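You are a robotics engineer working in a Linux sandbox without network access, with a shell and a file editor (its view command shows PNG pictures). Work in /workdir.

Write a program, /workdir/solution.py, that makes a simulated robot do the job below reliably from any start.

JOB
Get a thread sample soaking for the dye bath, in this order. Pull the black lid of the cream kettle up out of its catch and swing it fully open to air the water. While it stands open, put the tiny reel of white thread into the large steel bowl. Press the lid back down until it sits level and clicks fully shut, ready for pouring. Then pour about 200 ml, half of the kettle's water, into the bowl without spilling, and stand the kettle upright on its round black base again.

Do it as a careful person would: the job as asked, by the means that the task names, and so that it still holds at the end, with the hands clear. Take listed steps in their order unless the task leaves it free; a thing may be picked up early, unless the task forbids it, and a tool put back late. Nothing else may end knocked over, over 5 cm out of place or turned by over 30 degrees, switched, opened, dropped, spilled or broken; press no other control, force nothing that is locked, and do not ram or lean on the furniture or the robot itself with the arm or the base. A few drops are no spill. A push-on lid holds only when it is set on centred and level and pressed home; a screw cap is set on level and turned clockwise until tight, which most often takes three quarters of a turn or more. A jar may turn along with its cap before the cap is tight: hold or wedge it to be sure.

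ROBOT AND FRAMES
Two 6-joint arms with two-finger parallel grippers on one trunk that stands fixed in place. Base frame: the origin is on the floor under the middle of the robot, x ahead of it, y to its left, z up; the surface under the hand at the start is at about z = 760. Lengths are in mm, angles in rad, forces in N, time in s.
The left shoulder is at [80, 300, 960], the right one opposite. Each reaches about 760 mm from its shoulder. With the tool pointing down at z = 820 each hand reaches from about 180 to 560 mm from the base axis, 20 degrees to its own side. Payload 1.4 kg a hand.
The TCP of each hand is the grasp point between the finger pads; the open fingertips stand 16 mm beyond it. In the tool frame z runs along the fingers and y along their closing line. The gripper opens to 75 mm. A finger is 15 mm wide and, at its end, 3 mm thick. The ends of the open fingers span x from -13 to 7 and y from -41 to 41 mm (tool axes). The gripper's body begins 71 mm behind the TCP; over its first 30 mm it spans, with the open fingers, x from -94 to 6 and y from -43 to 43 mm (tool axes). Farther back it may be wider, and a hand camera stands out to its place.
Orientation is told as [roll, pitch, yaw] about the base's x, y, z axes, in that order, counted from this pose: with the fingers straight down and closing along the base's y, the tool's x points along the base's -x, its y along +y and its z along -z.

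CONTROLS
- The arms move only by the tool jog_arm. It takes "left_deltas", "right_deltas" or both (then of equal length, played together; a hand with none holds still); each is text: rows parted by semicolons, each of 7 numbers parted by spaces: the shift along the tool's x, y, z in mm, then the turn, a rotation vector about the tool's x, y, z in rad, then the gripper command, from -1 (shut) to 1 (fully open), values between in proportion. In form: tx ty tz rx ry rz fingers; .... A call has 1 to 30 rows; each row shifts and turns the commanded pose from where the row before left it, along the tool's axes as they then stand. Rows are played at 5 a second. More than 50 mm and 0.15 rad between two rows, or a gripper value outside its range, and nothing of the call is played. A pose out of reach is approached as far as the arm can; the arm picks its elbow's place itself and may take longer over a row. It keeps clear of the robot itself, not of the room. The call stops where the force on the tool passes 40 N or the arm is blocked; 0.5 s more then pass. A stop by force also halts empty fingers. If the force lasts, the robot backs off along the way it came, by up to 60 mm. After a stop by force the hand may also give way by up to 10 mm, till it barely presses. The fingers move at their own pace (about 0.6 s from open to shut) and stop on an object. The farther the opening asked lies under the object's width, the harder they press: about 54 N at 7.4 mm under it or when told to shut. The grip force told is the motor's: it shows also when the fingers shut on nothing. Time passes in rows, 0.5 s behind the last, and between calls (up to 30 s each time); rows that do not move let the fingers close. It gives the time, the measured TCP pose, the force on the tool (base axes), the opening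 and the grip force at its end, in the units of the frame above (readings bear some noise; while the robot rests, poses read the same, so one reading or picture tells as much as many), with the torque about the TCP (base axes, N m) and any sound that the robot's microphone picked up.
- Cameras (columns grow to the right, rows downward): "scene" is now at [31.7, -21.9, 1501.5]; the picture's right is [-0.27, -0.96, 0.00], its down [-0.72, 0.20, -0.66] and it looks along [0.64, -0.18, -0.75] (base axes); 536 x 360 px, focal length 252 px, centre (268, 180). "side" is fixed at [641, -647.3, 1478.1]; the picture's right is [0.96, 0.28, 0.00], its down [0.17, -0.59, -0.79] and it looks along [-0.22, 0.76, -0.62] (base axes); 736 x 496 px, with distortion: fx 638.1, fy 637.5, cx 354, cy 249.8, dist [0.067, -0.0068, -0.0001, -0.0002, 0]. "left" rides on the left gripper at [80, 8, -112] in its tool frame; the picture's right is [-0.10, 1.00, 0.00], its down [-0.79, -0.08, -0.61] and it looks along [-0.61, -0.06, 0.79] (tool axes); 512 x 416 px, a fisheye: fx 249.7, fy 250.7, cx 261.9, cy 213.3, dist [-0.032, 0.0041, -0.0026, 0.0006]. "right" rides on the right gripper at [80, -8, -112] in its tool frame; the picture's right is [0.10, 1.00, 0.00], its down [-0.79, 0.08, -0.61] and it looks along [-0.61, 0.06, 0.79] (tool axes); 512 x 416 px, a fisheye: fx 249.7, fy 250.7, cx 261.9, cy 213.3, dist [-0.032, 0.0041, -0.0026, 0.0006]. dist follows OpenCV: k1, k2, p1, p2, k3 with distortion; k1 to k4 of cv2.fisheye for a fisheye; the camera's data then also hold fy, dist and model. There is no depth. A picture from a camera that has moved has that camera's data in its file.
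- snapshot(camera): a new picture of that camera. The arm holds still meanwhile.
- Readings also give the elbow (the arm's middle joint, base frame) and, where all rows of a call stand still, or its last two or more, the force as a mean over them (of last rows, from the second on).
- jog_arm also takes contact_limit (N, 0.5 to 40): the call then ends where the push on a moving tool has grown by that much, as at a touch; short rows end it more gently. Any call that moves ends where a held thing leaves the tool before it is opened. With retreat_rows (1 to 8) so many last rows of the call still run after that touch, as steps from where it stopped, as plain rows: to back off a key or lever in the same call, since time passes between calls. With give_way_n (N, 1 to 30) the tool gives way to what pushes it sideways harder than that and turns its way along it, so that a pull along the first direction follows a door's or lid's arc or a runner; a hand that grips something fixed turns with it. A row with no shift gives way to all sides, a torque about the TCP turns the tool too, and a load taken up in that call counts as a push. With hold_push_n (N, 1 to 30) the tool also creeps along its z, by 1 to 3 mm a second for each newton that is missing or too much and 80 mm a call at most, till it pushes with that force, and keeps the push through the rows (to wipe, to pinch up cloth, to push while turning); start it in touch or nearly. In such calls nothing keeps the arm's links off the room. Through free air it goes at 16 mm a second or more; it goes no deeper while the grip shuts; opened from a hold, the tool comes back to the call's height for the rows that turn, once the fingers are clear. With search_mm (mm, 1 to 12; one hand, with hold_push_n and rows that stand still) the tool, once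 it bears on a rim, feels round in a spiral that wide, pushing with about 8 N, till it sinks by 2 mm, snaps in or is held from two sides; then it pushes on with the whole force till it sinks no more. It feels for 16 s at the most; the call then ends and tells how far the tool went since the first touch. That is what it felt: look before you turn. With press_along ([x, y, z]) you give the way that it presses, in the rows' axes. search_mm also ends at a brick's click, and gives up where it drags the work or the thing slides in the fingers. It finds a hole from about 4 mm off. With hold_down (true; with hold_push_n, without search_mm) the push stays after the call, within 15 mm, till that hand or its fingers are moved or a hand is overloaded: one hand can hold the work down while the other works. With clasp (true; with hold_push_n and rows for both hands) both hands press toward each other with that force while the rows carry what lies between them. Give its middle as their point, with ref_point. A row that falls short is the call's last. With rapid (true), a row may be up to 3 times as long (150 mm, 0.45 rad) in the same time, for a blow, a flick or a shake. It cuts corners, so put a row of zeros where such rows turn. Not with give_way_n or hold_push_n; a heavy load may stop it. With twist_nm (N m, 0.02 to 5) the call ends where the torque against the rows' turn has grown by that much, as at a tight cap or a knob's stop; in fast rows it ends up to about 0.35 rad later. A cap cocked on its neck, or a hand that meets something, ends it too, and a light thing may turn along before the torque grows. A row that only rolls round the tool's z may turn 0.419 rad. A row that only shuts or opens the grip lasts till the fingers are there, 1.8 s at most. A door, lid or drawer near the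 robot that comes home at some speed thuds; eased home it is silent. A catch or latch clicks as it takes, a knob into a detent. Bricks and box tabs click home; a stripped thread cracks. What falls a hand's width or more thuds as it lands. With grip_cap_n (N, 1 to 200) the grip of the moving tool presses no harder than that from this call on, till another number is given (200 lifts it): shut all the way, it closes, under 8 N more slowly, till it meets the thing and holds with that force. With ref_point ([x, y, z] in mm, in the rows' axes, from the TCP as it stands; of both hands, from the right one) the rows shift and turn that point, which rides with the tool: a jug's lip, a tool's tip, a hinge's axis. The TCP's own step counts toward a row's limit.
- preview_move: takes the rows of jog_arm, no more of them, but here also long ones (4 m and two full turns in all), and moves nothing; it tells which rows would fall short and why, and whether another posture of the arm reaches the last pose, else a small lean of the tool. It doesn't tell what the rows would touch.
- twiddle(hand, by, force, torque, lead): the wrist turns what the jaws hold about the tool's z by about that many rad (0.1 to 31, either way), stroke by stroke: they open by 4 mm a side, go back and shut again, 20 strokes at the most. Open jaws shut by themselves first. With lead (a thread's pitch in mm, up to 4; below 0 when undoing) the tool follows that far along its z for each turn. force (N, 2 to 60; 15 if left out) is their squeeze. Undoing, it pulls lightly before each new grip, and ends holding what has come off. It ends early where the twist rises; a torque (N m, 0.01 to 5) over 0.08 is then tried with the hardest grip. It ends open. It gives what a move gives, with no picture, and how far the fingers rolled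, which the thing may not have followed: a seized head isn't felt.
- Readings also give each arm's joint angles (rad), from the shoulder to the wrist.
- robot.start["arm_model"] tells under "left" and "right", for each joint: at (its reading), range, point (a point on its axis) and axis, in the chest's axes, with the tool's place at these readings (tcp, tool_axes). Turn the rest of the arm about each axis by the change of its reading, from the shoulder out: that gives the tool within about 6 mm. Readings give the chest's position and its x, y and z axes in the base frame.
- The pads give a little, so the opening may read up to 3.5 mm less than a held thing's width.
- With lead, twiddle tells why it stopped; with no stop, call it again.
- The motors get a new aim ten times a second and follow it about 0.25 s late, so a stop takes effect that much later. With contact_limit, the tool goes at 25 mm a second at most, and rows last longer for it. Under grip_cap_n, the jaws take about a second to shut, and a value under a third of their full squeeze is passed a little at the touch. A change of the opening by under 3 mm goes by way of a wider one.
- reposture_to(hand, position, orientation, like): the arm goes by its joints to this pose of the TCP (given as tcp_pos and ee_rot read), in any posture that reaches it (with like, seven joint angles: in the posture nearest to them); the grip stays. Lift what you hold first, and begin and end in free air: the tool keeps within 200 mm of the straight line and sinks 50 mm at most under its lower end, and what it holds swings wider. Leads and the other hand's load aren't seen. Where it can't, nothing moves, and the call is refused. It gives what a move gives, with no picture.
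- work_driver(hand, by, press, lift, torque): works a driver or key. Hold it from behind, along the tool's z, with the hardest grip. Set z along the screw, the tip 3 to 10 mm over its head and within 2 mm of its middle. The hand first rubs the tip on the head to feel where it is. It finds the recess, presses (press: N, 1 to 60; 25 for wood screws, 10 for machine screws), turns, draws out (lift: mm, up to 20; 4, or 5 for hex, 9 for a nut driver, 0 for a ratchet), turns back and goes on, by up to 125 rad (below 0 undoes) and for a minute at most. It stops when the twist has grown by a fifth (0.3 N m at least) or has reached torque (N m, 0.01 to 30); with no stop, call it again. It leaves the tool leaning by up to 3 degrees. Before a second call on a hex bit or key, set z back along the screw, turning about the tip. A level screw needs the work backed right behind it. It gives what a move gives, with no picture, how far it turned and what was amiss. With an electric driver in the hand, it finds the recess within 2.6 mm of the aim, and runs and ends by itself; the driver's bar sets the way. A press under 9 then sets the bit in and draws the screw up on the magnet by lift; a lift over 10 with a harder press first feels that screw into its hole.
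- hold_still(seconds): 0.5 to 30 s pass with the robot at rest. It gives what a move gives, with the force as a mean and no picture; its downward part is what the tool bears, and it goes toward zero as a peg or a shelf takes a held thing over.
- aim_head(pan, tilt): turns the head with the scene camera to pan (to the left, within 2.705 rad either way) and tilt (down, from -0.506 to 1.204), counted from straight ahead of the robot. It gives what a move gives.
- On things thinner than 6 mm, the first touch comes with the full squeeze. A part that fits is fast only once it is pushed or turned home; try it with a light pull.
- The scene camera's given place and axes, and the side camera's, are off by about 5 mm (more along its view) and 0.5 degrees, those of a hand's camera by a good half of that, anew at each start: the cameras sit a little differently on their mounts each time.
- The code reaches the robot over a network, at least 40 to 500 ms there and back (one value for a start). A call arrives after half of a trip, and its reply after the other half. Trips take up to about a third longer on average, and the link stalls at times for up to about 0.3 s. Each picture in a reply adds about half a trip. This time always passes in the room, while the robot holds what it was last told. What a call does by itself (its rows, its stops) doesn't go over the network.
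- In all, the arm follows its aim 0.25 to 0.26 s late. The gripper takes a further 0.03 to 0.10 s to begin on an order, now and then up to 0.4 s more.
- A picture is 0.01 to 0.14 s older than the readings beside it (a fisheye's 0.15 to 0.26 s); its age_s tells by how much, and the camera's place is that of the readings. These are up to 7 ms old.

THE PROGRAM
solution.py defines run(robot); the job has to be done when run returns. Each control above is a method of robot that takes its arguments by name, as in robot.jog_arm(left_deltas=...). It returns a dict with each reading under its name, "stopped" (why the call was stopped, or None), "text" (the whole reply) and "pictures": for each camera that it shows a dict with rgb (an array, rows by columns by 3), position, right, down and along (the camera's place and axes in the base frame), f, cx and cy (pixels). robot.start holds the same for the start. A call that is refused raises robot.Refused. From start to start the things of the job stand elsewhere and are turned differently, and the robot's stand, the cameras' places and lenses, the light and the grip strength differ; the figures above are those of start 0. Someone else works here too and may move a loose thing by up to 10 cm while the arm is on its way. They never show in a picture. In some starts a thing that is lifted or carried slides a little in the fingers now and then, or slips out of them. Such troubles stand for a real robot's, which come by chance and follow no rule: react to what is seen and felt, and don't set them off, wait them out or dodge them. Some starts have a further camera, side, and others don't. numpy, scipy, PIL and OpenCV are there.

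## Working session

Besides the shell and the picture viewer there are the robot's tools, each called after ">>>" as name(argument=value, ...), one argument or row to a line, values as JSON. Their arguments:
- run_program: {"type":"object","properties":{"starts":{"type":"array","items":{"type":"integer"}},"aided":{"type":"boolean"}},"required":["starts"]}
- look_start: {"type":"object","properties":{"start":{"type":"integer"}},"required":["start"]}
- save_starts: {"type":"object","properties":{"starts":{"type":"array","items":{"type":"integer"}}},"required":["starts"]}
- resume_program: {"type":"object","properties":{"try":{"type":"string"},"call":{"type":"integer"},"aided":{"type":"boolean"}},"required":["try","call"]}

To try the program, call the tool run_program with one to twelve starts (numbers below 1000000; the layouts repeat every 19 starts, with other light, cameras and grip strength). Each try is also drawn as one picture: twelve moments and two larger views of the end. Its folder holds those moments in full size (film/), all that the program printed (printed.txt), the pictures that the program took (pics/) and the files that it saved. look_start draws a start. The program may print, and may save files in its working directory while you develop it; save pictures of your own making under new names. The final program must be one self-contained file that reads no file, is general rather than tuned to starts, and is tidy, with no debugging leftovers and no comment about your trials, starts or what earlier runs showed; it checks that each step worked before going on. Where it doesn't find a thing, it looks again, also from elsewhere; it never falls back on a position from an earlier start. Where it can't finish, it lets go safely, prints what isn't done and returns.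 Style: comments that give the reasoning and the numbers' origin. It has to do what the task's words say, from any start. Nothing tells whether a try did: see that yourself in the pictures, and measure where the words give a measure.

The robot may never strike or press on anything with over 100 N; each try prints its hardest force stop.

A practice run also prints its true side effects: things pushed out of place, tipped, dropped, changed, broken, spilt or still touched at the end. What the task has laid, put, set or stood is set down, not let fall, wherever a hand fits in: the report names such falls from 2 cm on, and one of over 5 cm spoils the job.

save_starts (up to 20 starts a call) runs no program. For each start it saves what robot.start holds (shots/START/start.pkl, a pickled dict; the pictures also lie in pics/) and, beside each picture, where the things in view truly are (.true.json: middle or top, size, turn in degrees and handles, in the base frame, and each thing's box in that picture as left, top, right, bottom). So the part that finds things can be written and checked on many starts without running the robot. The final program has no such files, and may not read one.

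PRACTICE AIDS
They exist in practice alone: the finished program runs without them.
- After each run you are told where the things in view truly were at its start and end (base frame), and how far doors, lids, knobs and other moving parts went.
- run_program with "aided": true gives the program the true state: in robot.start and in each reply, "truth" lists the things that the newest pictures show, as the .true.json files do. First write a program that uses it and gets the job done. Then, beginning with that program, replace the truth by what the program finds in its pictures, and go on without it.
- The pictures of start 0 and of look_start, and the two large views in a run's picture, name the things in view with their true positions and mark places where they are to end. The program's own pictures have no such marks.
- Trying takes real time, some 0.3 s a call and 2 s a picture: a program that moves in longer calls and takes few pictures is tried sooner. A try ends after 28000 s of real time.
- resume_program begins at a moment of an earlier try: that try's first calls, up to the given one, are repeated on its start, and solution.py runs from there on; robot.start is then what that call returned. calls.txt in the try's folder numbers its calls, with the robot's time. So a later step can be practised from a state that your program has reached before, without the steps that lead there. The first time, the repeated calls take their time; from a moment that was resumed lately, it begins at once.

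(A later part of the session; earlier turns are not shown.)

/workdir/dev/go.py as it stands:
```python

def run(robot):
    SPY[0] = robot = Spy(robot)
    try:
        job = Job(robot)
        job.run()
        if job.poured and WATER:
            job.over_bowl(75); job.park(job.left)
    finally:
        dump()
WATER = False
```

```bash
cd /workdir/dev && ls && wc -l p1.py p2.py p3.py p4.py dv.py go.py && ls ../runs | tail -20
```

```text
K.pkl
aid.py
bundle.py
dbg.py
dbg2.py
dv.py
e1.py
e10x.py
e11x.py
e12x.py
e13x.py
e14x.py
e15.py
e16.py
e17.py
e18.py
e19.py
e2.py
e20.py
e3.py
e4.py
e5.py
e6.py
e7.py
e8.py
e9x.py
ed.py
exlib.py
fits.pkl
geo.py
go.py
kshape.py
mk.sh
mk2.sh
mont.py
p1.py
p2.py
p2_v1.py
p2_v2.py
p3.py
p3_v1.py
p4.py
p4_v1.py
p4_v2.py
p4_v3.py
p4_v4.py
peak.sh
reach.py
shape.py
show.py
t1.py
t10.py
t11.py
t12.py
t13.py
t14.py
t15.py
t16.py
t17.py
t18.py
t19.py
t2.py
t20.py
t21.py
t22.py
t23.py
t24.py
t25.py
t26.py
t27.py
t28.py
t29.py
t3.py
t30.py
t31.py
t32.py
t33.py
t34.py
t35.py
t36.py
t37.py
t38.py
t39.py
t4.py
t5.py
t6.py
t7.py
t8.py
t9.py
vis.py
  322 p1.py
  186 p2.py
  144 p3.py
  539 p4.py
   70 dv.py
   11 go.py
 1272 total
035_start0
036_start1
036_start16
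036_start17
037_start1
037_start17
038_start1
038_start17
039_start0
039_start10
039_start15
039_start7
040_start10606
040_start11707
040_start12808
040_start5101
040_start6202
040_start7303
040_start8404
040_start9505
```

```bash
cd /workdir/dev && cat p1.py p2.py
```

```text
import itertools

import cv2
import numpy as np
from scipy.spatial.transform import Rotation

deg = np.radians
UP = np.array([0.0, 0.0, 1.0])
TOOL_DOWN = np.diag([-1.0, 1.0, -1.0])      # the tool's axes at roll, pitch and yaw zero
TABLE = 760.0                               # the work surface, from the task sheet


class Failed(Exception):
    """A step cannot be finished; the text says why."""


class FellShort(Failed):
    """A move ends, or would end, at the limit of a joint."""


# ------------------------------------------------------------------ geometry

def unit(v):
    v = np.asarray(v, float)
    return v / (np.linalg.norm(v, axis=-1, keepdims=True) + 1e-12)


def turn(vector):
    return Rotation.from_rotvec(np.asarray(vector, float)).as_matrix()


class Pose:
    """A place and an orientation. A change of pose is six numbers: shift and turn, in base axes."""

    def __init__(self, p=(0, 0, 0), R=np.eye(3)):
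        self.p, self.R = np.array(p, float), np.array(R, float)

    def __matmul__(self, other):
        return Pose(self.p + self.R @ other.p, self.R @ other.R)

    def __call__(self, points):
        return np.asarray(points, float) @ self.R.T + self.p

    def inv(self):
        return Pose(-self.R.T @ self.p, self.R.T)

    def moved(self, change):
        return Pose(self.p + change[:3], turn(change[3:]) @ self.R)

    def minus(self, other):
        return np.r_[self.p - other.p, Rotation.from_matrix(self.R @ other.R.T).as_rotvec()]

    def shifted(self, shift):
        return Pose(self.p + shift, self.R)

    def back(self, mm):
        """A tool pose drawn back along its fingers."""
        return self.shifted(-mm * self.R[:, 2])

    def upright(self, about=(0, 0, 0)):
        """The same without its lean; the point `about` of the thing stays where it is."""
        R = turn(UP * self.yaw())
        return Pose(self(about) - R @ about, R)

    def yaw(self):
        return np.arctan2(self.R[1, 0] - self.R[0, 1], self.R[0, 0] + self.R[1, 1])

    def lean(self):
        return np.arccos(np.clip(self.R[2, 2], -1, 1))


def angle_between(one, other):
    return np.linalg.norm(one.minus(other)[3:])


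def standing(x, y, z, yaw=0.0):
    return Pose((x, y, z), turn(UP * yaw))


def pointing(pitch, yaw):
    """Tool axes: fingers `pitch` below level towards `yaw`, closing level, camera underneath."""
    return turn(UP * yaw) @ turn((0, pitch - np.pi / 2, 0)) @ TOOL_DOWN


def hand_solids(opening):
    """The gripper as convex pieces in the tool frame, from the task sheet and its own camera."""
    solids = [[(x, y, z) for x in (-96, 10) for y in (-50, 50) for z in (-72, -90)],      # rails
              [(x, y, z) for x in (-96, -45) for y in (-50, 50) for z in (-52, -72)],     # slides
              [(x, y, z) for x in (-75, -10) for y in (-33, 33) for z in (-90, -190)]]    # motors
    wedge = ((-13, 0, 16), (7, 0, 16), (-13, 3, 16), (7, 3, 16), (-62, 0, -42), (-62, 20, -55),
             (12, 0, -66), (12, 25, -58), (12, 25, -70), (-62, 0, -70), (-62, 25, -70))
    solids += [[(x, s * (opening / 2 + y), z) for x, y, z in wedge] for s in (-1, 1)]
    return [np.array(s, float) for s in solids]


def fill(solid):
    """Points all over a convex piece: along the lines between any two of its corners."""
    t = np.linspace(0, 1, 5)[:, None, None, None]
    return np.unique((solid[None, :, None] * t + solid[None, None] * (1 - t)).reshape(-1, 3), axis=0)


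# ------------------------------------------------------------------ pictures

class View:
    """A picture with its camera. For a hand's camera `hand` is the tool pose that goes with it."""

    def __init__(self, picture, hand=None, opening=75.0, correction=Pose()):
        self.rgb = np.ascontiguousarray(picture['rgb'][:, :, :3]).astype(np.float32)
        self.log = np.log(self.rgb + 20)        # ratios of brightness do not depend on exposure
        self.pose = Pose(picture['position'], np.array([picture[k] for k in ('right', 'down', 'along')]).T)
        self.focal = np.array([picture['f'], picture.get('fy', picture['f'])])
        self.centre = np.array([picture['cx'], picture['cy']]) - 0.5
        self.fisheye = picture.get('model') == 'fisheye'
        self.dist = np.array(picture['dist'] if self.fisheye else np.zeros(4), float)
        self.pivot = self.pose.p if hand is None else correction(hand.p)
        free = np.zeros(self.rgb.shape[:2], np.uint8)
        free[2:-2, 2:-2] = 1
        if hand is not None:                    # the fisheye's dark corners and the gripper hide things
            v, u = np.indices(free.shape)
            free[np.hypot(u - self.centre[0], v - self.centre[1]) > 252] = 0
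            for solid in hand_solids(opening):
                cv2.fillConvexPoly(free, cv2.convexHull(self.project(hand(fill(solid))).astype(np.int32)), 0)
            free = cv2.erode(free, np.ones((5, 5), np.uint8))
        self.free = free.astype(np.float32)
        self.pose = correction @ self.pose

    def project(self, points):
        c = (np.asarray(points, float) - self.pose.p) @ self.pose.R
        r = np.hypot(c[..., 0], c[..., 1]) + 1e-9
        if self.fisheye:
            a, k = np.arctan2(r, c[..., 2]), self.dist
            a2 = a * a
            a = a * (1 + a2 * (k[0] + a2 * (k[1] + a2 * (k[2] + a2 * k[3]))))
        else:
            a = r / np.maximum(c[..., 2], 1.0)
        return c[..., :2] * (a / r)[..., None] * self.focal + self.centre


def sample(image, uv):
    """Bilinear values at any array of pixel places, zero outside (cv2.remap wants a 2-D map)."""
    flat = np.asarray(uv, np.float32).reshape(-1, 2)
    grid = np.r_[flat, np.zeros((-len(flat) % 1024, 2), np.float32)].reshape(-1, 1024, 2)
    values = cv2.remap(image, grid, None, cv2.INTER_LINEAR).reshape((-1,) + image.shape[2:])
    return values[:len(flat)].reshape(uv.shape[:-1] + image.shape[2:])


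# A thing is known by its shape: a function that gives, for an eye in the thing's own frame, the
# edges that this eye sees. Each row holds a point, the edge's direction, the way out of the thing,
# a sign (1: brighter inside, -1: darker inside, 0: either) and a weight.

def curve(points, out, sign, weight=1.0):
    n = len(points)
    return np.c_[points, unit(np.gradient(points, axis=0)), np.broadcast_to(out, (n, 3)),
                 np.full(n, sign), np.full(n, weight)]


def arc(r, z, start=0.0, end=2 * np.pi, n=32):
    a = start + (end - start) * (np.arange(n) + 0.5) / n
    return np.c_[r * np.cos(a), r * np.sin(a), np.full(n, float(z))]


def circle(r, z, sign, weight=1.0, start=0.0, end=2 * np.pi, n=32):
    points = arc(r, z, start, end, n)
    return curve(points, points * (1, 1, 0), sign, weight)


def flanks(eye, low, high, n, sign, weight=1.0):
    """The two edges of a cone between the (radius, height) pairs, and the angles where they lie."""
    r_eye = low[0] + (high[0] - low[0]) * (eye[2] - low[1]) / (high[1] - low[1])
    half = np.arccos(np.clip(r_eye / (np.hypot(eye[0], eye[1]) + 1e-9), -1, 1))
    angles = np.arctan2(eye[1], eye[0]) + np.array([-half, half])
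    r, z = np.linspace(low, high, n).T
    return [curve(np.c_[r * np.cos(a), r * np.sin(a), z], (np.cos(a), np.sin(a), 0), sign, weight)
            for a in angles], angles


def silhouette(eye, solid, n, sign, weight=1.0):
    """The outline of a convex solid that is given by points on it."""
    middle = solid.mean(0)
    axes = np.linalg.svd((middle - eye)[None])[2]
    seen = (solid - eye) @ axes.T
    flat = seen[:, 1:] / seen[:, :1]
    loop = cv2.convexHull(flat.astype(np.float32), returnPoints=False)[:, 0]
    loop = np.r_[loop, loop[0]]
    way = np.r_[0, np.cumsum(np.linalg.norm(np.diff(flat[loop], axis=0), axis=1))]
    at = way[-1] * (np.arange(n) + 0.5) / n
    points = np.stack([np.interp(at, way, solid[loop, i]) for i in range(3)], 1)
    return curve(points, points - middle, sign, weight)


def placed(edges, pose):
    return np.c_[pose(edges[:, :3]), edges[:, 3:6] @ pose.R.T, edges[:, 6:9] @ pose.R.T, edges[:, 9:]]


def in_picture(view, edges):
    """Pixel places of edges given in the base frame, and their outward normals in the picture."""
    uv = view.project(edges[:, :3])
    along = unit(view.project(edges[:, :3] + 0.1 * edges[:, 3:6]) - uv)
    normal = np.c_[-along[:, 1], along[:, 0]]
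    out = view.project(edges[:, :3] + 0.1 * unit(edges[:, 6:9])) - uv
    return uv, normal * np.where((out * normal).sum(1) < 0, -1, 1)[:, None]


def contrast(inner, outer, sign):
    """How well two colours fit an edge of this sign; a change of hue counts for unsigned ones."""
    d = inner - outer
    bright = (d[..., 0] + d[..., 1] + d[..., 2]) / 3
    return np.where(sign == 0, np.abs(bright) + np.abs(d[..., 0] - d[..., 2]), sign * bright)


def doubt(pose, pivot, shift, swing, slide=0.0, spin=0.0):
    """Columns of likely pose changes: the camera's own shift and its swing about `pivot`, and the
    thing's slide and spin on the table."""
    columns = [np.r_[e * np.hypot(shift, slide * (1 - e[2])), 0, 0, 0] for e in np.eye(3)]
    columns += [np.r_[np.cross(e, pose.p - pivot), e] * swing for e in np.eye(3)]
    return np.array(columns + [np.r_[0, 0, 0, UP * spin]]).T


def edge_score(view, image, points, edges, normal, gap):
    """Mean contrast across the edges, for many placings (first axis of `points`) at once."""
    uv = view.project(points)
    inner, outer = uv - gap * normal, uv + gap * normal
    seen = sample(view.free, inner) * sample(view.free, outer)
    # Capping keeps one strong edge from outvoting the shape; hidden points get a small flat vote.
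    votes = np.clip(contrast(sample(image, inner), sample(image, outer), edges[:, 9]), -0.5, 0.5)
    return (votes * seen + 0.15 * (1 - seen)) @ edges[:, 10] / edges[:, 10].sum()


def search(view, shape, guess, spread, width, n=1200):
    """Coarse fit: draw poses from `spread`, keep the best and narrow down, from blurred to sharp.
    Contrast is taken no farther from an edge than `width`, half the thing's thinnest main part."""
    rng = np.random.default_rng(0)
    k = spread.shape[1]
    draws, pose = rng.normal(size=(3 * n, k)), guess
    draws[0] = 0
    for gap in (14, 9, 6, 4, 2.5):
        edges = shape(pose.inv()(view.pose.p))
        now = placed(edges, pose)
        gaps = np.clip(width * view.focal[0] / np.linalg.norm(now[:, :3] - view.pose.p, axis=1), 1.5, gap)
        image = cv2.GaussianBlur(view.log, (0, 0), np.median(gaps) / 2)
        changes = draws @ spread.T
        points = edges[:, :3] @ (turn(changes[:, 3:]) @ guess.R).transpose(0, 2, 1)
        points += (guess.p + changes[:, :3])[:, None]
        score = edge_score(view, image, points, edges, in_picture(view, now)[1], gaps[:, None])
        top = draws[np.argsort(0.0015 * (draws ** 2).sum(1) - score)[:40]]
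        pose = guess.moved(spread @ top[0])
        scatter = rng.multivariate_normal(np.zeros(k), 0.25 * np.cov(top.T) + 0.002 * np.eye(k), n)
        draws = top[(40 * rng.random(n) ** 2).astype(int)] + scatter
        draws[:5] = top[:5]
    return pose


def find_edges(view, edges, reach):
    """For each edge point the offset (pixels, outward) to the best true edge within `reach`."""
    uv, normal = in_picture(view, edges)
    steps = np.arange(-reach - 1.5, reach + 1.6, 0.5)
    line = uv[:, None] + steps[:, None] * normal[:, None]
    aside = np.c_[normal[:, 1], -normal[:, 0]][:, None]
    profile = np.sqrt(sum(sample(view.rgb, line + k * aside) for k in (-1, 0, 1)) / 3 + 20) / 5
    steps = steps[2:-2]
    c = contrast(profile[:, :-4], profile[:, 4:], edges[:, 9:10]) * (sample(view.free, line[:, 2:-2]) > 0.99)
    peak = (c[:, 1:-1] >= c[:, :-2]) & (c[:, 1:-1] > c[:, 2:])
    merit = np.minimum(c[:, 1:-1], 0.35) * peak * np.exp(-0.8 * (steps[1:-1] / reach) ** 2)
    i, j = np.arange(len(edges)), merit.argmax(1) + 1
    before, at, after = c[i, j - 1], c[i, j], c[i, j + 1]
    offset = steps[j] + 0.25 * np.clip((before - after) / np.minimum(before - 2 * at + after, -1e-6), -1, 1)
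    seen = sample(view.free, uv) > 0.99
    strength = np.clip((at - 0.04) / 0.15, 0, 1) * (merit[i, j - 1] > 0) * seen
    return uv, normal, offset, strength, seen


def agreement(view, shape, pose):
    """The share of the shape's edges that the picture shows within about a pixel. A shape that is
    mostly out of sight cannot score."""
    edges = placed(shape(pose.inv()(view.pose.p)), pose)
    _, _, offset, strength, seen = find_edges(view, edges, 2)
    hits = np.minimum(2 * strength, 1) * np.exp(-0.4 * offset ** 2)
    return hits @ edges[:, 10] / max(seen @ edges[:, 10], 0.5 * edges[:, 10].sum())


def refine(view, shape, pose, guess, spread, reaches=(5, 4, 3, 3, 2, 2, 2)):
    """Fine fit: robust least squares of the shape onto the nearest edges, held by the guess."""
    hold = np.linalg.inv(spread @ spread.T + np.diag([1e-4] * 3 + [1e-8] * 3))
    for reach in reaches:
        edges = placed(shape(pose.inv()(view.pose.p)), pose)
        uv, normal, offset, strength, _ = find_edges(view, edges, reach)
        slope = np.stack([((view.project(edges[:, :3] + 0.1 * e) - uv) * normal).sum(1) * 10 for e in np.eye(3)], 1)
        J = np.c_[slope, np.cross(edges[:, :3] - pose.p, slope)]
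        change = np.zeros(6)
        for _ in range(4):
            w = strength * edges[:, 10] / (1 + ((offset - J @ change) / (0.4 * reach)) ** 2) ** 2
            change = np.linalg.solve((J.T * w) @ J + hold, (J.T * w) @ offset - hold @ pose.minus(guess))
        pose = pose.moved(change)
    return pose


def fit(view, shape, guess, spread, width):
    """The pose of a thing near `guess` and how well it agrees with the picture."""
    poses = [refine(view, shape, start, guess, spread) for start in (search(view, shape, guess, spread, width), guess)]
    return max(((pose, agreement(view, shape, pose)) for pose in poses), key=lambda found: found[1])


def sweep(view, shape, pose, step, gap, count):
    """Slide a shape, posed as given, all over the table; the best places, best first."""
    image = cv2.GaussianBlur(view.log, (0, 0), gap / 2)
    tile = np.arange(-50 + step / 2, 50, step)
    shifts = np.stack(np.meshgrid(tile, tile, [0.0]), -1).reshape(-1, 3)
    places, scores = [], []
    for x in np.arange(250, 851, 100):          # all that the arms can reach, and a margin
        for y in np.arange(-550, 551, 100):     # edges look much the same within one tile
            middle = Pose((x, y, pose.p[2]), pose.R)
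            edges = placed(shape(middle.inv()(view.pose.p)), middle)
            normal = in_picture(view, edges)[1]
            scores.append(edge_score(view, image, edges[:, :3] + shifts[:, None], edges, normal, gap))
            places.append(middle.p + shifts)
    places, scores = np.vstack(places), np.concatenate(scores)
    found = []
    for _ in range(count):
        found.append(Pose(places[scores.argmax()], pose.R))
        scores[np.linalg.norm(places - found[-1].p, axis=1) < 4 * step] = -1
    return found


# ------------------------------------------------------------------ the things
# Their sizes were measured in pictures. The kettle's frame lies in the middle of its underside,
# with x towards the spout; the bowl's under its middle; the reel's in its middle, z along its hole.

SEAT = TABLE + 16                   # the kettle's underside when it stands on its base
HINGE = np.array([-62.0, 0.0, 199.0])
KNOB = np.array([12.5, 0.0, 220.5])
LID_OPEN = deg(82)                  # the hinge's stop
LIP = np.array([80.0, 0.0, 195.0])
HANDLE = np.array([-125.0, 0.0, 95.0])
MIDDLE = np.array([0.0, 0.0, 100.0])
RIM, RIM_Z, FLOOR, FLOOR_Z = 128.0, 124.0, 56.0, 3.0        # the bowl
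WALL = np.array([(FLOOR, FLOOR_Z), (76, 20), (91, 40), (103, 65), (113, 95), (120, RIM_Z)])     # inside
REEL_R, REEL_HALF = 14.0, 21.5

LID_SOLID = np.vstack([arc(r, z, n=48) for r, z in ((53, 191), (58, 196.5), (58, 200.5), (50, 203), (30, 206.5), (5, 207.5))])
LID_SOLID[:, 0] = np.minimum(LID_SOLID[:, 0], 40)           # it is cut off short of the spout
KNOB_SOLID = np.vstack([arc(r, z) for r, z in ((8, -4.5), (11, -2), (11, 2), (9, 4))]) + KNOB


def kettle_radius(z):
    return 78.7 - 0.11 * (z - 19.4)


def handle_line():
    """The handle's middle line: out from the top, down at a slant, and back in."""
    a = np.linspace(0, np.pi / 2, 5)
    x = np.r_[-68, -77, -89 - 29.8 * np.sin(a), np.full(8, -118.8), -89 - 29.8 * np.cos(a), -82]
    z = np.r_[183.3, 183.3, 153.5 + 29.8 * np.cos(a), np.linspace(153.5, 75, 10)[1:-1], 75 - 29.8 * np.sin(a), 45.2]
    x = x - 8.4 * (183.3 - z) / 138 * np.clip((-x - 79) / 40, 0, 1)
    return np.c_[x, 0 * x, z - np.where(z > 120, 6.0, 5.0) * (x + 118.8) / 60]


def lid_pose(angle):
    """Where the lid stands in the kettle's frame when it is opened by `angle`."""
    return Pose(HINGE, turn((0, -angle, 0))) @ Pose(-HINGE)


def unhidden(edges, eye):
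    """Without the edges that the kettle's own body hides."""
    way = edges[:, None, :3] + unit(eye - edges[:, :3])[:, None] * np.array([[4], [10], [20], [35], [55], [80], [110]])
    inside = np.hypot(way[..., 0], way[..., 1]) < kettle_radius(way[..., 2]) - 1.5
    return edges[~(inside & (way[..., 2] > 0) & (way[..., 2] < 196)).any(1)]


def kettle_round(eye):
    """What looks the same however the kettle is turned: the cream cone between its black ends."""
    parts, (a0, a1) = flanks(eye, (kettle_radius(28), 28), (kettle_radius(165), 165), 18, 0)
    foot, top = arc(77.8, 19.4, a0 + 0.1, a1 - 0.1, 24), arc(58.0, 192.7, a0 + 0.1, a1 - 0.1, 24)
    return np.vstack(parts + [curve(foot, -UP, 1), curve(top, UP, 1)])


def kettle_body(eye):
    """The kettle without its lid: cone, black handle and the black frame of the gauge."""
    cone = kettle_round(eye)
    parts = [cone[(cone[:, 2] < 190) | (cone[:, 0] < 36)]]          # the spout bulges out of the rim
    line = handle_line()
    aside = unit(np.cross(np.gradient(line, axis=0), line - eye))
    parts += [curve(line + s * 10.8 * aside, s * aside, -1) for s in (-1, 1)]
    z = np.linspace(43, 140, 8)
    for s, end in ((-1, 37.6), (1, 145.6)):
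        a = 1.35 + s * 0.17 * (kettle_radius(z) / 69) ** 0.19
        parts.append(curve(np.c_[kettle_radius(z) * np.cos(a), kettle_radius(z) * np.sin(a), z], (-s, 0, 0), -1))
        parts.append(curve(arc(kettle_radius(end), end, 1.23, 1.47, 3), s * UP, -1))
    return unhidden(np.vstack(parts), eye)


def lid_shape(angle):
    def shape(eye):
        lid = lid_pose(angle)
        near = lid.inv()(eye)
        plate, knob = silhouette(near, LID_SOLID, 40, 0, 0.5), silhouette(near, KNOB_SOLID, 16, -1)
        return unhidden(placed(np.vstack([plate, knob]), lid), eye)
    return shape


def kettle_shape(angle):
    return lambda eye: np.vstack([kettle_body(eye), lid_shape(angle)(eye)])


def base_shape(eye):
    """The empty base, a dish: the far side of its rim, outside and in, and the dark near side."""
    _, (a0, a1) = flanks(eye, (89, 0), (89, 20), 2, 0)
    return np.vstack([circle(86.2, 28.3, 0, 1, a1, a0 + 2 * np.pi, 20), circle(89.1, 24.4, 1, 1, a0, a1, 20),
                      circle(79, 21, -1, 1, a1 + 0.2, a0 + 2 * np.pi - 0.2, 16), circle(87.4, 4.5, -1, 1, a0, a1, 20)])


def bowl_shape(eye):
    """The bright rim, and the edge of the flat floor as far as it shows over the rim."""
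    floor = circle(FLOOR + 2, FLOOR_Z + 1, 1, 0.7, n=32)
    way = floor[:, :3] + (eye - floor[:, :3]) * (RIM_Z - FLOOR_Z) / (eye[2] - FLOOR_Z)
    return np.vstack([circle(RIM, RIM_Z, 1, n=72), floor[np.hypot(way[:, 0], way[:, 1]) < RIM - 12]])


def reel_shape(eye):
    """The white flange that faces the eye, the far flange, and the greyer thread between them."""
    end = REEL_HALF if eye[2] > 0 else -REEL_HALF
    parts, (a0, a1) = flanks(eye, (12.5, -15), (12.5, 15), 5, 0, 0.5)
    near = np.vstack([arc(REEL_R, end), arc(REEL_R, end * 0.88)])
    parts += [silhouette(eye, near, 24, 1), curve(arc(REEL_R, -end, a0, a1, 10), -end * UP, 1)]
    return np.vstack(parts)


# ------------------------------------------------------------------ finding them

# A right fit agrees by 0.7 to 0.95. Near a good guess a wrong one stays under 0.35, or 0.5 for the
# small reel on the streaky table; the best of a whole table full of clutter can reach 0.6 to 0.7.
SURE, SURE_ANYWHERE = 0.55, 0.72


def best(fits):
    return max(fits, key=lambda found: found[1])


def candidates(view, shape, z):
    """The three best fits of a round thing that stands anywhere on the table."""
    return [fit(view, shape, pose, doubt(pose, view.pivot, 4, 0.01, 8), 9)
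            for pose in sweep(view, shape, standing(0, 0, z), 10, 3, 3)]


def locate_kettle(view):
    """First the cone, then the way that handle and gauge are turned; a cone of yarn has neither."""
    fits = []
    for cone, _ in candidates(view, kettle_round, SEAT):
        turned = [cone @ standing(0, 0, 0, yaw) for yaw in deg(np.arange(0, 360, 6))]
        guess = max(turned, key=lambda pose: agreement(view, kettle_body, pose))
        fits.append(fit(view, kettle_body, guess, doubt(guess, view.pivot, 3, 0.005, 3, 0.08), 9))
    return best(fits)


def locate_lid(view, kettle):
    """The angle by which the lid stands open, and how well it agrees."""
    return best((angle, agreement(view, lid_shape(angle), kettle)) for angle in deg(np.arange(0.0, 87.0)))


def locate_held(view, guess, hand):
    """The kettle in the hand: near `guess`, or else slid down as far as its handle's top corner, where
    it twists. A wrong fit stays under 0.6; a right one of the steeply tilted kettle is about 0.7."""
    fits = [fit(view, kettle_shape(0), guess, np.c_[doubt(guess, hand.p, 4, deg(2.5)), doubt(guess, guess(MIDDLE), 2, deg(1))], 9)]
    for slide, twist in itertools.product((30, 55, 0), deg([0, -35, 35])):
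        if best(fits)[1] < 0.64:
            pose = guess @ Pose(HANDLE, turn(UP * twist)) @ Pose(-HANDLE - UP * slide)
            fits.append(fit(view, kettle_shape(0), pose, doubt(pose, hand.p, 8, deg(14)), 9))
    return best(fits)


def white_spots(view, bowl, kettle, middle, radius):
    """Where the reel may be within `radius` of `middle`, likeliest first. On a map of the table, 3 mm a
    cell, it is solid white over 9 mm with less white all round; the lamps' glare is streaky and wears away."""
    steps = np.arange(-radius - 60, radius + 60, 3.0)
    places = np.stack(np.meshgrid(middle[0] + steps, middle[1] + steps, [TABLE + 30]), -1)[:, :, 0]
    free = view.free.copy()
    for solid in (bowl(np.vstack([arc(RIM, RIM_Z), arc(FLOOR, 0)])), kettle(np.vstack([arc(78, 0), arc(60, 200)]))):
        cv2.fillConvexPoly(free, cv2.convexHull(view.project(solid).astype(np.int32)), 0)
    uv = view.project(places)
    white = sample(view.rgb.min(2), uv)
    core = cv2.GaussianBlur(cv2.erode(white, np.ones((3, 3), np.uint8)), (0, 0), 1)
    soft = cv2.GaussianBlur(np.where(sample(view.free, uv) > 0.5, white, 160).astype(np.float32), (0, 0), 1.5)
    ring = np.sort([np.roll(soft, step, (0, 1)) for step in arc(15, 0, n=12)[:, :2].round().astype(int)], 0)[-3]
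    score, spots = (core - 0.75 * ring) * sample(free, uv), []
    score[(np.linalg.norm(places[..., :2] - middle[:2], axis=-1) > radius) | (places[..., 0] < 270)] = -np.inf
    for _ in range(3):
        spots.append(places[np.unravel_index(score.argmax(), score.shape)])
        score[np.linalg.norm(places - spots[-1], axis=-1) < 30] = -np.inf
    return spots


def locate_reel(view, place):
    """The reel near a place on the table: standing, or lying one of four ways."""
    poses = [standing(*place[:2], TABLE + REEL_HALF)]
    poses += [standing(*place[:2], TABLE + REEL_R, yaw) @ Pose(R=turn((0, np.pi / 2, 0))) for yaw in deg([0, 45, 90, 135])]
    return best(fit(view, reel_shape, pose, doubt(pose, view.pivot, 9, deg(1.5), 6, 0.25), 5) for pose in poses)


def floor_taken(bowl, view):
    """Whether something lies in the bowl. Its bare floor is smooth, with no streak more than 7 grey
    levels darker than what is round it; the reel's outline and shadow are 15 and more."""
    steps = np.arange(-80, 81.0)
    places = np.stack(np.meshgrid(steps, steps, [FLOOR_Z]), -1)[:, :, 0]
    uv = view.project(bowl(places))
    grey = sample(view.rgb.mean(2), uv)
    streaks = cv2.GaussianBlur(grey, (0, 0), 4) - cv2.GaussianBlur(grey, (0, 0), 1.5)
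    inside = (np.hypot(places[..., 0], places[..., 1]) < FLOOR - 9) * sample(view.free, uv)
    note('floor', np.percentile(streaks * inside, 99.5))
    return np.percentile(streaks * inside, 99.5) > 10
```

```bash
cd /workdir/dev && cat p3.py
```

```text
# ------------------------------------------------------------------ the arms

JOINTS = [0, 1, 3, 4, 5, 6]                             # the readings' third entry is no joint
STIFFNESS = np.array([80.0, 80, 80, 10, 10, 10])       # N m/rad, from the sag under a known load


class Arm:
    """One arm. Its joints are soft, so the command has to lead the wanted pose (`goal`): by the sag
    that a known load gives, and by `lead`, which is learnt from where the readings say it got to."""

    def __init__(self, robot, side, readings):
        self.robot, self.side, self.readings = robot, side, readings
        self.command = self.goal = self.pose()
        self.lead = np.zeros(6)
        self.opening, self.heard = 75.0, ''
        self.weight, self.balance = 0.0, np.zeros(3)    # the load (N) and its middle in the tool frame

    def read(self, name):
        return np.array(self.readings[f'{self.side}_{name}'], float)

    def pose(self):
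        R = Rotation.from_euler('xyz', self.read('ee_rot')).as_matrix()
        return Pose(self.read('tcp_pos'), R @ TOOL_DOWN)

    def look(self, correction=Pose()):
        picture = self.robot.snapshot(camera=self.side)['pictures'][self.side]
        return View(picture, self.pose(), float(self.read('opening')), correction)

    def chain(self, angles):
        """The tool's pose at these joint angles, and how it shifts and turns with each joint."""
        model = self.robot.start['arm_model'][self.side]
        link, axes = Pose(self.readings['chest position']), []
        for j in JOINTS:
            point, axis = np.array(model['point'][j], float), unit(model['axis'][j])
            axes.append((link(point), link.R @ axis))
            link = link @ Pose(point, turn(axis * (angles[j] - model['at'][j]))) @ Pose(-point)
        tool = link @ Pose(model['tcp'], np.array(model['tool_axes']).T)
        return tool, np.array([np.r_[np.cross(axis, tool.p - point), axis] for point, axis in axes]).T

    def posture(self, pose, bend=0.1):
        """Joint angles inside their ranges for a pose (damped least squares), and the miss."""
        low, high = np.array(self.robot.start['arm_model'][self.side]['range'])[JOINTS].T
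        low[2] += bend
        angles, scale = self.read('joint angles'), np.repeat([1, 200], 3)
        for _ in range(40):
            tool, J = self.chain(angles)
            error, J = pose.minus(tool) * scale, J * scale[:, None]
            if np.linalg.norm(error) < 1:
                break
            change = np.linalg.solve(J.T @ J + 25 * np.eye(6), J.T @ error)
            angles[JOINTS] = np.clip(angles[JOINTS] + change / max(1, np.abs(change).max() / 0.3), low + 0.08, high - 0.08)
        return angles, np.linalg.norm(error)

    def reaches(self, pose, bend=0.45):
        """With this much bend left in the elbow, which is worth 2 cm of reach for corrections."""
        return self.posture(pose, bend)[1] < 1

    def braced(self, goal):
        """The command that holds the load at `goal`: each joint is bent against its share of it."""
        if not self.weight:
            return goal
        angles, lift = self.posture(goal)[0], self.weight * UP
        tool, J = self.chain(angles)
        angles[JOINTS] += J.T @ np.r_[lift, np.cross(tool.R @ self.balance, lift)] / 1000 / STIFFNESS
        return goal.moved(self.chain(angles)[0].minus(tool))

    def take_in(self, reply):
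        """Keep the readings of a reply. After a call that ended early the robot commands the pose that it has."""
        self.readings.update(reply)
        self.heard += reply['text']
        if reply['stopped'] or 'out of reach' in reply['text']:
            miss = self.error()
            self.command = self.goal = self.pose()
            self.lead = np.zeros(6)
            if reply['stopped']:
                raise Failed(reply['stopped'])
            if np.linalg.norm(miss[:3]) > 10 or np.linalg.norm(miss[3:]) > deg(8):
                raise FellShort('a pose is out of reach')

    def move(self, *way, opening=None, step=30.0, swing=0.1):
        """Go through these poses, `step` mm and `swing` rad a row at most."""
        self.opening = self.opening if opening is None else opening
        path = [self.command]
        for goal in way or [self.goal]:
            start, change = path[-1], goal.moved(self.lead).minus(path[-1])
            n = int(max(np.linalg.norm(change[:3]) / step, np.linalg.norm(change[3:]) / swing)) + 1
            path += [start.moved(change * (i + 1) / n) for i in range(n)]
            self.goal = goal
        rows = [np.r_[(a.inv() @ b).minus(Pose()), self.opening / 37.5 - 1] for a, b in zip(path, path[1:])]
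        self.command = path[-1]
        for first in range(0, len(rows), 30):
            text = ';'.join(' '.join(f'{v:.5f}' for v in row) for row in rows[first:first + 30])
            self.take_in(self.robot.jog_arm(**{self.side + '_deltas': text}))

    def travel(self, goal):
        """Go by the joints, in the posture that the arm has. This is the way to carry the kettle: under
        it the hand hangs 10 cm and more below its command, which jog_arm takes for a blocked arm."""
        command = self.braced(goal).moved(self.lead)
        angles, miss = self.posture(command)
        if miss > 15:
            raise FellShort('a pose is out of reach')
        euler = Rotation.from_matrix(command.R @ TOOL_DOWN).as_euler('xyz')
        self.take_in(self.robot.reposture_to(hand=self.side, position=command.p.tolist(),
                                             orientation=euler.tolist(), like=angles.tolist()))
        self.command, self.goal = command, goal

    def fly(self, *way, opening=None):
        """Through free air: straight as far as the joints allow, and by the joints from there."""
        try:
            self.move(*way, opening=opening, step=35, swing=0.12)
        except FellShort:
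            note('short', self)
            self.travel(way[-1])

    def error(self):
        return self.goal.minus(self.pose())

    def learn(self, part):
        """Friction and sag need up to 20 mm and 3 degrees; what is missing beyond that is an obstacle."""
        limit = np.repeat([25, deg(5)], 3)
        self.lead = np.clip(self.lead + part * self.error(), -limit, limit)

    def wait(self, seconds):
        self.take_in(self.robot.hold_still(seconds=seconds))

    def settle(self, mm=1.5, tries=4):
        """In free air: work off what friction and sag leave of the way to the goal."""
        for _ in range(tries):
            error = self.error()
            if np.linalg.norm(error[:3]) < mm and np.linalg.norm(error[3:]) < deg(mm):
                break
            self.learn(0.8)
            self.move()

    def grip(self, thinnest, thickest):
        """Shut the fingers on something of this width; the hand stays where that pulls it."""
        self.move(opening=0)
        self.goal = self.pose()
        if not thinnest <= self.read('opening') <= thickest:
            raise Failed(f"the fingers shut to {self.read('opening'):.0f} mm, which is not the right thing")

    def holds(self):
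        return self.opening == 0 and self.read('opening') > 12
```

```bash
cd /workdir/dev && sed -n 1,270p p4.py
```

```text
# ------------------------------------------------------------------ where a hand can go

CAMERA = [[(x, y, z) for x, z in ((71, -119), (102, -123), (89, -105), (85, -136)) for y in (-4, 21)],
          [(x, y, z) for x in (-10, 80) for y in (0, 12) for z in (-116, -128)]]        # the left one and its stalk
HAND = np.vstack([fill(np.array(solid, float)) for solid in hand_solids(56) + CAMERA])


def clearance(tool, bowl, kettle):
    """The gap between the left hand, outside the bowl, and the bowl, the kettle, its shoulder or the table."""
    points = tool(HAND)
    r, z = np.hypot(*(points - bowl.p)[:, :2].T), points[:, 2] - TABLE
    wall = np.interp(z, WALL[:, 1], WALL[:, 0]) + np.where(z > RIM_Z - 15, 8, 3)
    to_bowl = np.hypot(np.maximum(r - wall, 0), np.maximum(z - RIM_Z, 0))
    to_kettle = np.hypot(*(points - kettle.p)[:, :2].T) - 120           # its switch stands out that far
    to_shoulder = np.hypot(*(points - (60, 300, 0))[:, :2].T) - 50
    return min(to_bowl.min(), to_kettle.min(), to_shoulder.min(), z[HAND[:, 2] < -30].min())


def heading(arm, point):
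    """The way in which an arm stretches out to a point."""
    way = point - (60, 300 if arm.side == 'left' else -300, 0)
    return np.arctan2(way[1], way[0])


def at_knob(kettle, lid, back):
    """The knob is gripped from the robot's side, about along the hinge, so that the wrist need only roll;
    the slight slant keeps its bend in range once it has rolled. The fingers' middle lies 2.5 mm off the TCP."""
    return kettle @ lid_pose(lid) @ Pose(KNOB, pointing(deg(25 + back / 20), deg(-97))) @ Pose((2.5, 0, -back))


def pouring(tilt, home, spot, yaw):
    """The kettle on its way from over `home` to where its lip is over `spot`. It is there at 50
    degrees, well before water runs, and so high that its flank passes 25 mm over the bowl's rim."""
    part = min(tilt / deg(50), 1)
    height = np.interp(tilt, deg([0, 20, 30, 45, 60, 75, 90]), [146, 140, 128, 94, 60, 36, 25])
    lip = np.r_[(home(LIP) + part * (spot - home(LIP)))[:2], TABLE + RIM_Z + height]
    R = turn(UP * (home.yaw() + part * yaw)) @ turn((0, tilt, 0))
    return Pose(lip - R @ LIP, R)


def tilt_of(kettle):
    return np.arctan2(-kettle.R[2, 0], kettle.R[2, 2])


def low_edge(R):
    """The lowest point of the foot of a kettle that leans like this, in the kettle's frame."""
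    return -kettle_radius(20) * unit(R[2] * (1, 1, 0))


def on_edge(R):
    """A leaning kettle, with the low edge of its foot where that would be if it stood upright."""
    return Pose((Pose(R=R).upright().R - R) @ low_edge(R), R)


# ------------------------------------------------------------------ the job

FULL, HALF = 12.6, 10.6             # the kettle's weight (N) with 400 and 200 ml, from the arm's sag
BALANCE = np.array([-16.0, 0.0, 65.0])
GRASP = Pose(HANDLE, pointing(deg(15), deg(-90)))
FIRST_DROP, HALF_POURED = deg(76), deg(83.1)


class Job:
    def __init__(self, robot):
        self.robot = robot
        readings = dict(robot.start)
        self.left, self.right = Arm(robot, 'left', readings), Arm(robot, 'right', readings)
        self.kettle = self.bowl = None              # where they stand
        self.lid = 0.0                              # how far it is open
        self.sides = deg([35, 0, -35])              # from where to look for the reel, in turn
        self.reel_hold = self.reel_taken = None     # the held reel in the tool frame; where the hand took it
        self.post = self.level = None               # the watching hand's pose; the correction of its camera
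        self.home = None                            # the kettle's pose on its base
        self.hold = self.free_lead = None           # the kettle in the tool frame; the arm's lead without it
        self.tilted = None                          # the kettle's pose for each tilt
        self.steepest = 0.0
        self.aloft = self.slipped = self.poured = False

    def hop(self, arm, tool, opening=None):
        """From one pose to another, high enough to pass over the bowl's rim."""
        arm.fly(*[pose.shifted(UP * max(0, 970 - pose.p[2])) for pose in (arm.goal, tool)], tool, opening=opening)

    def park(self, arm):
        """Out to the side, where the arm hides nothing from the head."""
        aside = Pose((340, 450 if arm.side == 'left' else -450, 1030), pointing(deg(80), 0))
        if np.linalg.norm(arm.goal.p - aside.p) > 1:
            self.hop(arm, aside)

    def views(self):
        """Pictures of the table: from the head, turned three ways, and then from the left hand."""
        for pan, tilt in ((0.05, 0.9), (-0.3, 0.75), (0.35, 0.75)):
            self.robot.aim_head(pan=pan, tilt=tilt)
            yield View(self.robot.snapshot(camera='scene')['pictures']['scene'])
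        self.left.fly(Pose((320, 150, 1080), pointing(deg(65), deg(-20))))
        view = self.left.look()
        self.park(self.left)
        yield view

    def survey(self):
        """Find the kettle and the bowl afresh, since they may have been moved; gives the picture."""
        for view in self.views():
            (kettle, one), (bowl, other) = locate_kettle(view), best(candidates(view, bowl_shape, TABLE))
            note('survey', one, other, kettle, bowl)
            if min(one, other) > SURE_ANYWHERE:
                if kettle.lean() > deg(15):
                    raise Failed('the kettle does not stand upright')
                self.kettle = standing(*kettle(MIDDLE)[:2], SEAT, kettle.yaw())
                self.bowl = standing(*bowl(UP * RIM_Z)[:2], TABLE)
                return view
        raise Failed('the kettle or the bowl is not to be seen')

    def look_from(self, arm, tool, shape, thing, first=False, width=9, enough=SURE):
        """Look at a thing from near by. The hand lies up to 2 cm and 6 degrees from its readings, so
        the thing is placed anew in the readings' own terms, each time from nearer."""
        arm.fly(tool)
        arm.settle(4, 2)
        view = arm.look()
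        thing, score = fit(view, shape, thing, doubt(thing, view.pivot, 11 if first else 5, deg(4 if first else 2), 5, 0.1), width)
        if score < enough:
            raise Failed('the thing is not where it was')
        return thing, view

    # ---- the lid

    def see_lid(self, kettle):
        """Measure how far the lid stands open, from half way along its swing, where both of its ends
        are in view; gives the kettle as it is seen from there."""
        self.right.opening = 50
        kettle, view = self.look_from(self.right, at_knob(kettle, LID_OPEN / 2, 140), kettle_body, kettle, True)
        self.lid, score = locate_lid(view, kettle)
        note('lid', np.degrees(self.lid), score)
        if score < 0.35:
            raise Failed('the lid is not to be seen')
        return kettle

    def take_knob(self, kettle):
        arm = self.right
        for back in (120, 55, 20):
            kettle, _ = self.look_from(arm, at_knob(kettle, self.lid, back), kettle_shape(self.lid), kettle, back > 100)
        arm.move(at_knob(kettle, self.lid, 4), step=12)      # any deeper, and the fingertips would meet the lid
        arm.settle()
        arm.grip(17, 26)                            # the knob is 22 mm wide
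        return kettle

    def swing_lid(self, kettle, end):
        hold = (kettle @ lid_pose(self.lid)).inv() @ self.right.goal
        self.right.move(*[kettle @ lid_pose(angle) @ hold for angle in np.linspace(self.lid, end, 25)[1:]])
        self.lid = np.clip(end, 0, LID_OPEN)

    def leave_knob(self, kettle):
        self.right.move(opening=50)
        self.right.move(self.right.goal.back(100), step=15)
        self.see_lid(kettle)

    def open_lid(self):
        self.survey()
        kettle = self.see_lid(self.kettle)
        if self.lid < LID_OPEN - deg(6):
            kettle = self.take_knob(kettle)
            self.swing_lid(kettle, LID_OPEN + deg(4))       # the wrist trails by some 3 degrees
            self.leave_knob(kettle)
        if self.lid < LID_OPEN - deg(6):
            raise Failed('the lid is not fully open')

    def shut_lid(self):
        self.survey()
        arm, kettle = self.right, self.take_knob(self.see_lid(self.kettle))
        if self.lid < deg(15):                      # a lid that is down already is lifted, to hear it catch
            self.swing_lid(kettle, deg(25))
        arm.heard = ''
        self.swing_lid(kettle, deg(-1))
        for _ in range(12):                         # the arm is soft: each step presses about 1 N harder
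            arm.move(arm.goal.shifted(-5 * UP))
            if 'click' in arm.heard:
                break
        note('click', 'click' in arm.heard, _)
        arm.move(arm.pose())
        self.leave_knob(kettle)
        if 'click' not in arm.heard or self.lid > deg(4):
            raise Failed('the lid has not clicked shut')

    # ---- the reel

    def find_reel(self):
        """A white spot is the reel if it is still there, and has the reel's shape, when the left camera
        looks from near by: glare and things on the floor shift with the eye. Seen steeply the glare is
        as white as the reel, so the camera looks at a slant, and each time from another side."""
        arm = self.left
        for view in self.views():
            for place in white_spots(view, self.bowl, self.kettle, (340, 200), 310):
                self.sides = np.roll(self.sides, -1)
                posts = [(Pose(place, pointing(deg(55), way)).back(back), way) for back in (170, 230, 290)
                         for way in heading(arm, place) + np.r_[self.sides, deg([-65, 65])]]
                posts = [(post, way) for post, way in posts
                         if post.p[0] < 430 and clearance(post, self.bowl, self.kettle) > 20 and arm.reaches(post)]
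                for post, way in posts[:1]:
                    self.hop(arm, post, 75)
                    near = arm.look()
                    reel, score = best(locate_reel(near, spot) for spot in white_spots(near, self.bowl, self.kettle, place, 55))
                    note('reel?', place, score, reel)
                    if score > SURE_ANYWHERE:
                        return reel, way
            self.park(arm)
        raise Failed('the reel is not to be seen')

    def reel_grasp(self, reel, ahead):
        """A way down to the reel, near the way `ahead`, that keeps the hand off the bowl and the kettle.
        A lying reel is gripped across or along its hole, and so high that the fingertips clear the table."""
        arm, axis = self.left, reel.R[:, 2]
        upright = abs(axis[2]) > 0.7
        first = 0 if upright else np.arctan2(axis[1], axis[0]) - ahead
        swings = (first + deg(np.arange(0, 360, 30 if upright else 90)) + np.pi) % (2 * np.pi) - np.pi
        choices = []
        for pitch in (80, 65, 50):
            for swing in swings:
                tool = Pose(reel.p + UP * (10 if upright else 5), pointing(deg(pitch), ahead + swing))
                gap = min(clearance(tool.back(back), self.bowl, self.kettle) for back in (0, 40, 80, 130))
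                choices.append((min(gap, 25) - abs(pitch - 65) / 10 - 3 * abs(swing) - 8 * abs(tool.R[:, 1] @ axis), tool))
        for _, tool in sorted(choices, key=lambda choice: -choice[0]):
            if arm.reaches(tool) and arm.reaches(tool.back(140)):
                return tool
        raise Failed('the reel is out of reach')

    def take_reel(self, reel, ahead):
        arm, tool = self.left, self.reel_grasp(reel, ahead)
        offset = tool.p - reel.p
        self.hop(arm, tool.back(140), 50 + 22 * abs(tool.R[:, 1] @ reel.R[:, 2]))
        for back in (140, 55):
            reel, _ = self.look_from(arm, Pose(reel.p + offset, tool.R).back(back), reel_shape, reel, width=5)
        arm.move(Pose(reel.p + offset, tool.R), step=12)
        arm.settle()
        arm.grip(20, 46)                            # 25 mm over the thread, 43 mm long
        self.reel_hold, self.reel_taken = arm.goal.inv() @ reel, arm.goal
        room = min(clearance(arm.goal.shifted(UP * mm), self.bowl, self.kettle) for mm in (30, 60, 90, 120))
        arm.move(arm.goal.shifted(UP * 80) if room > 25 else arm.goal.back(80), step=10)    # the bowl's rim overhangs

    def into_bowl(self, bowl):
        """The tool's pose that sets the held reel on the bowl's floor, and the way up from there. The
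        gripper only fits that deep when it is rolled so that its body and its camera lie across the
        arm, and the reel goes a little beyond and beside the floor's middle."""
        arm, hold = self.left, self.reel_hold
        ahead = bowl @ standing(0, 0, 0, heading(arm, bowl.p) - bowl.yaw())
        tips = [(x, y, 16) for x in (-13, 7) for y in (-16, 16)]
        lowest = np.vstack([hold(arc(REEL_R, -REEL_HALF)), hold(arc(REEL_R, REEL_HALF)), tips]) - hold.p
        over = ahead.R @ (-40, 0, 130)
        for pitch in range(72, 49, -2):
            R = pointing(deg(pitch), 0) @ turn(UP * deg(100))
            spot = np.r_[np.interp(pitch, (60, 72), (40, 28)), 27, FLOOR_Z + 1 - (lowest @ R[2]).min()]
            down = ahead @ Pose(spot - R @ hold.p, R)
            if all(arm.reaches(down.shifted(over * part)) for part in (0, 1.4)):
                note('place pitch', pitch)
                return down, over
        raise Failed('the bowl is out of reach')

    def over_bowl(self, opening):
        """Bring the left hand over the bowl; gives the bowl as it is seen from there, and the picture."""
        down, over = self.into_bowl(self.bowl)
        self.hop(self.left, down.shifted(over * 1.4), opening)
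        return self.look_from(self.left, self.left.goal, bowl_shape, self.bowl, True, enough=0.4)

    def lower_reel(self):
        arm, bowl = self.left, self.over_bowl(0)[0]
        down, over = self.into_bowl(bowl)
        down, over = self.into_bowl(self.look_from(arm, down.shifted(over), bowl_shape, bowl, enough=0.4)[0])
        arm.move(down.shifted(over * 0.1), step=15)
        arm.settle(2, 2)
        arm.move(down, step=6)
        note('down', arm)
        if not arm.holds() or np.linalg.norm(arm.error()[:3]) > 15:
```

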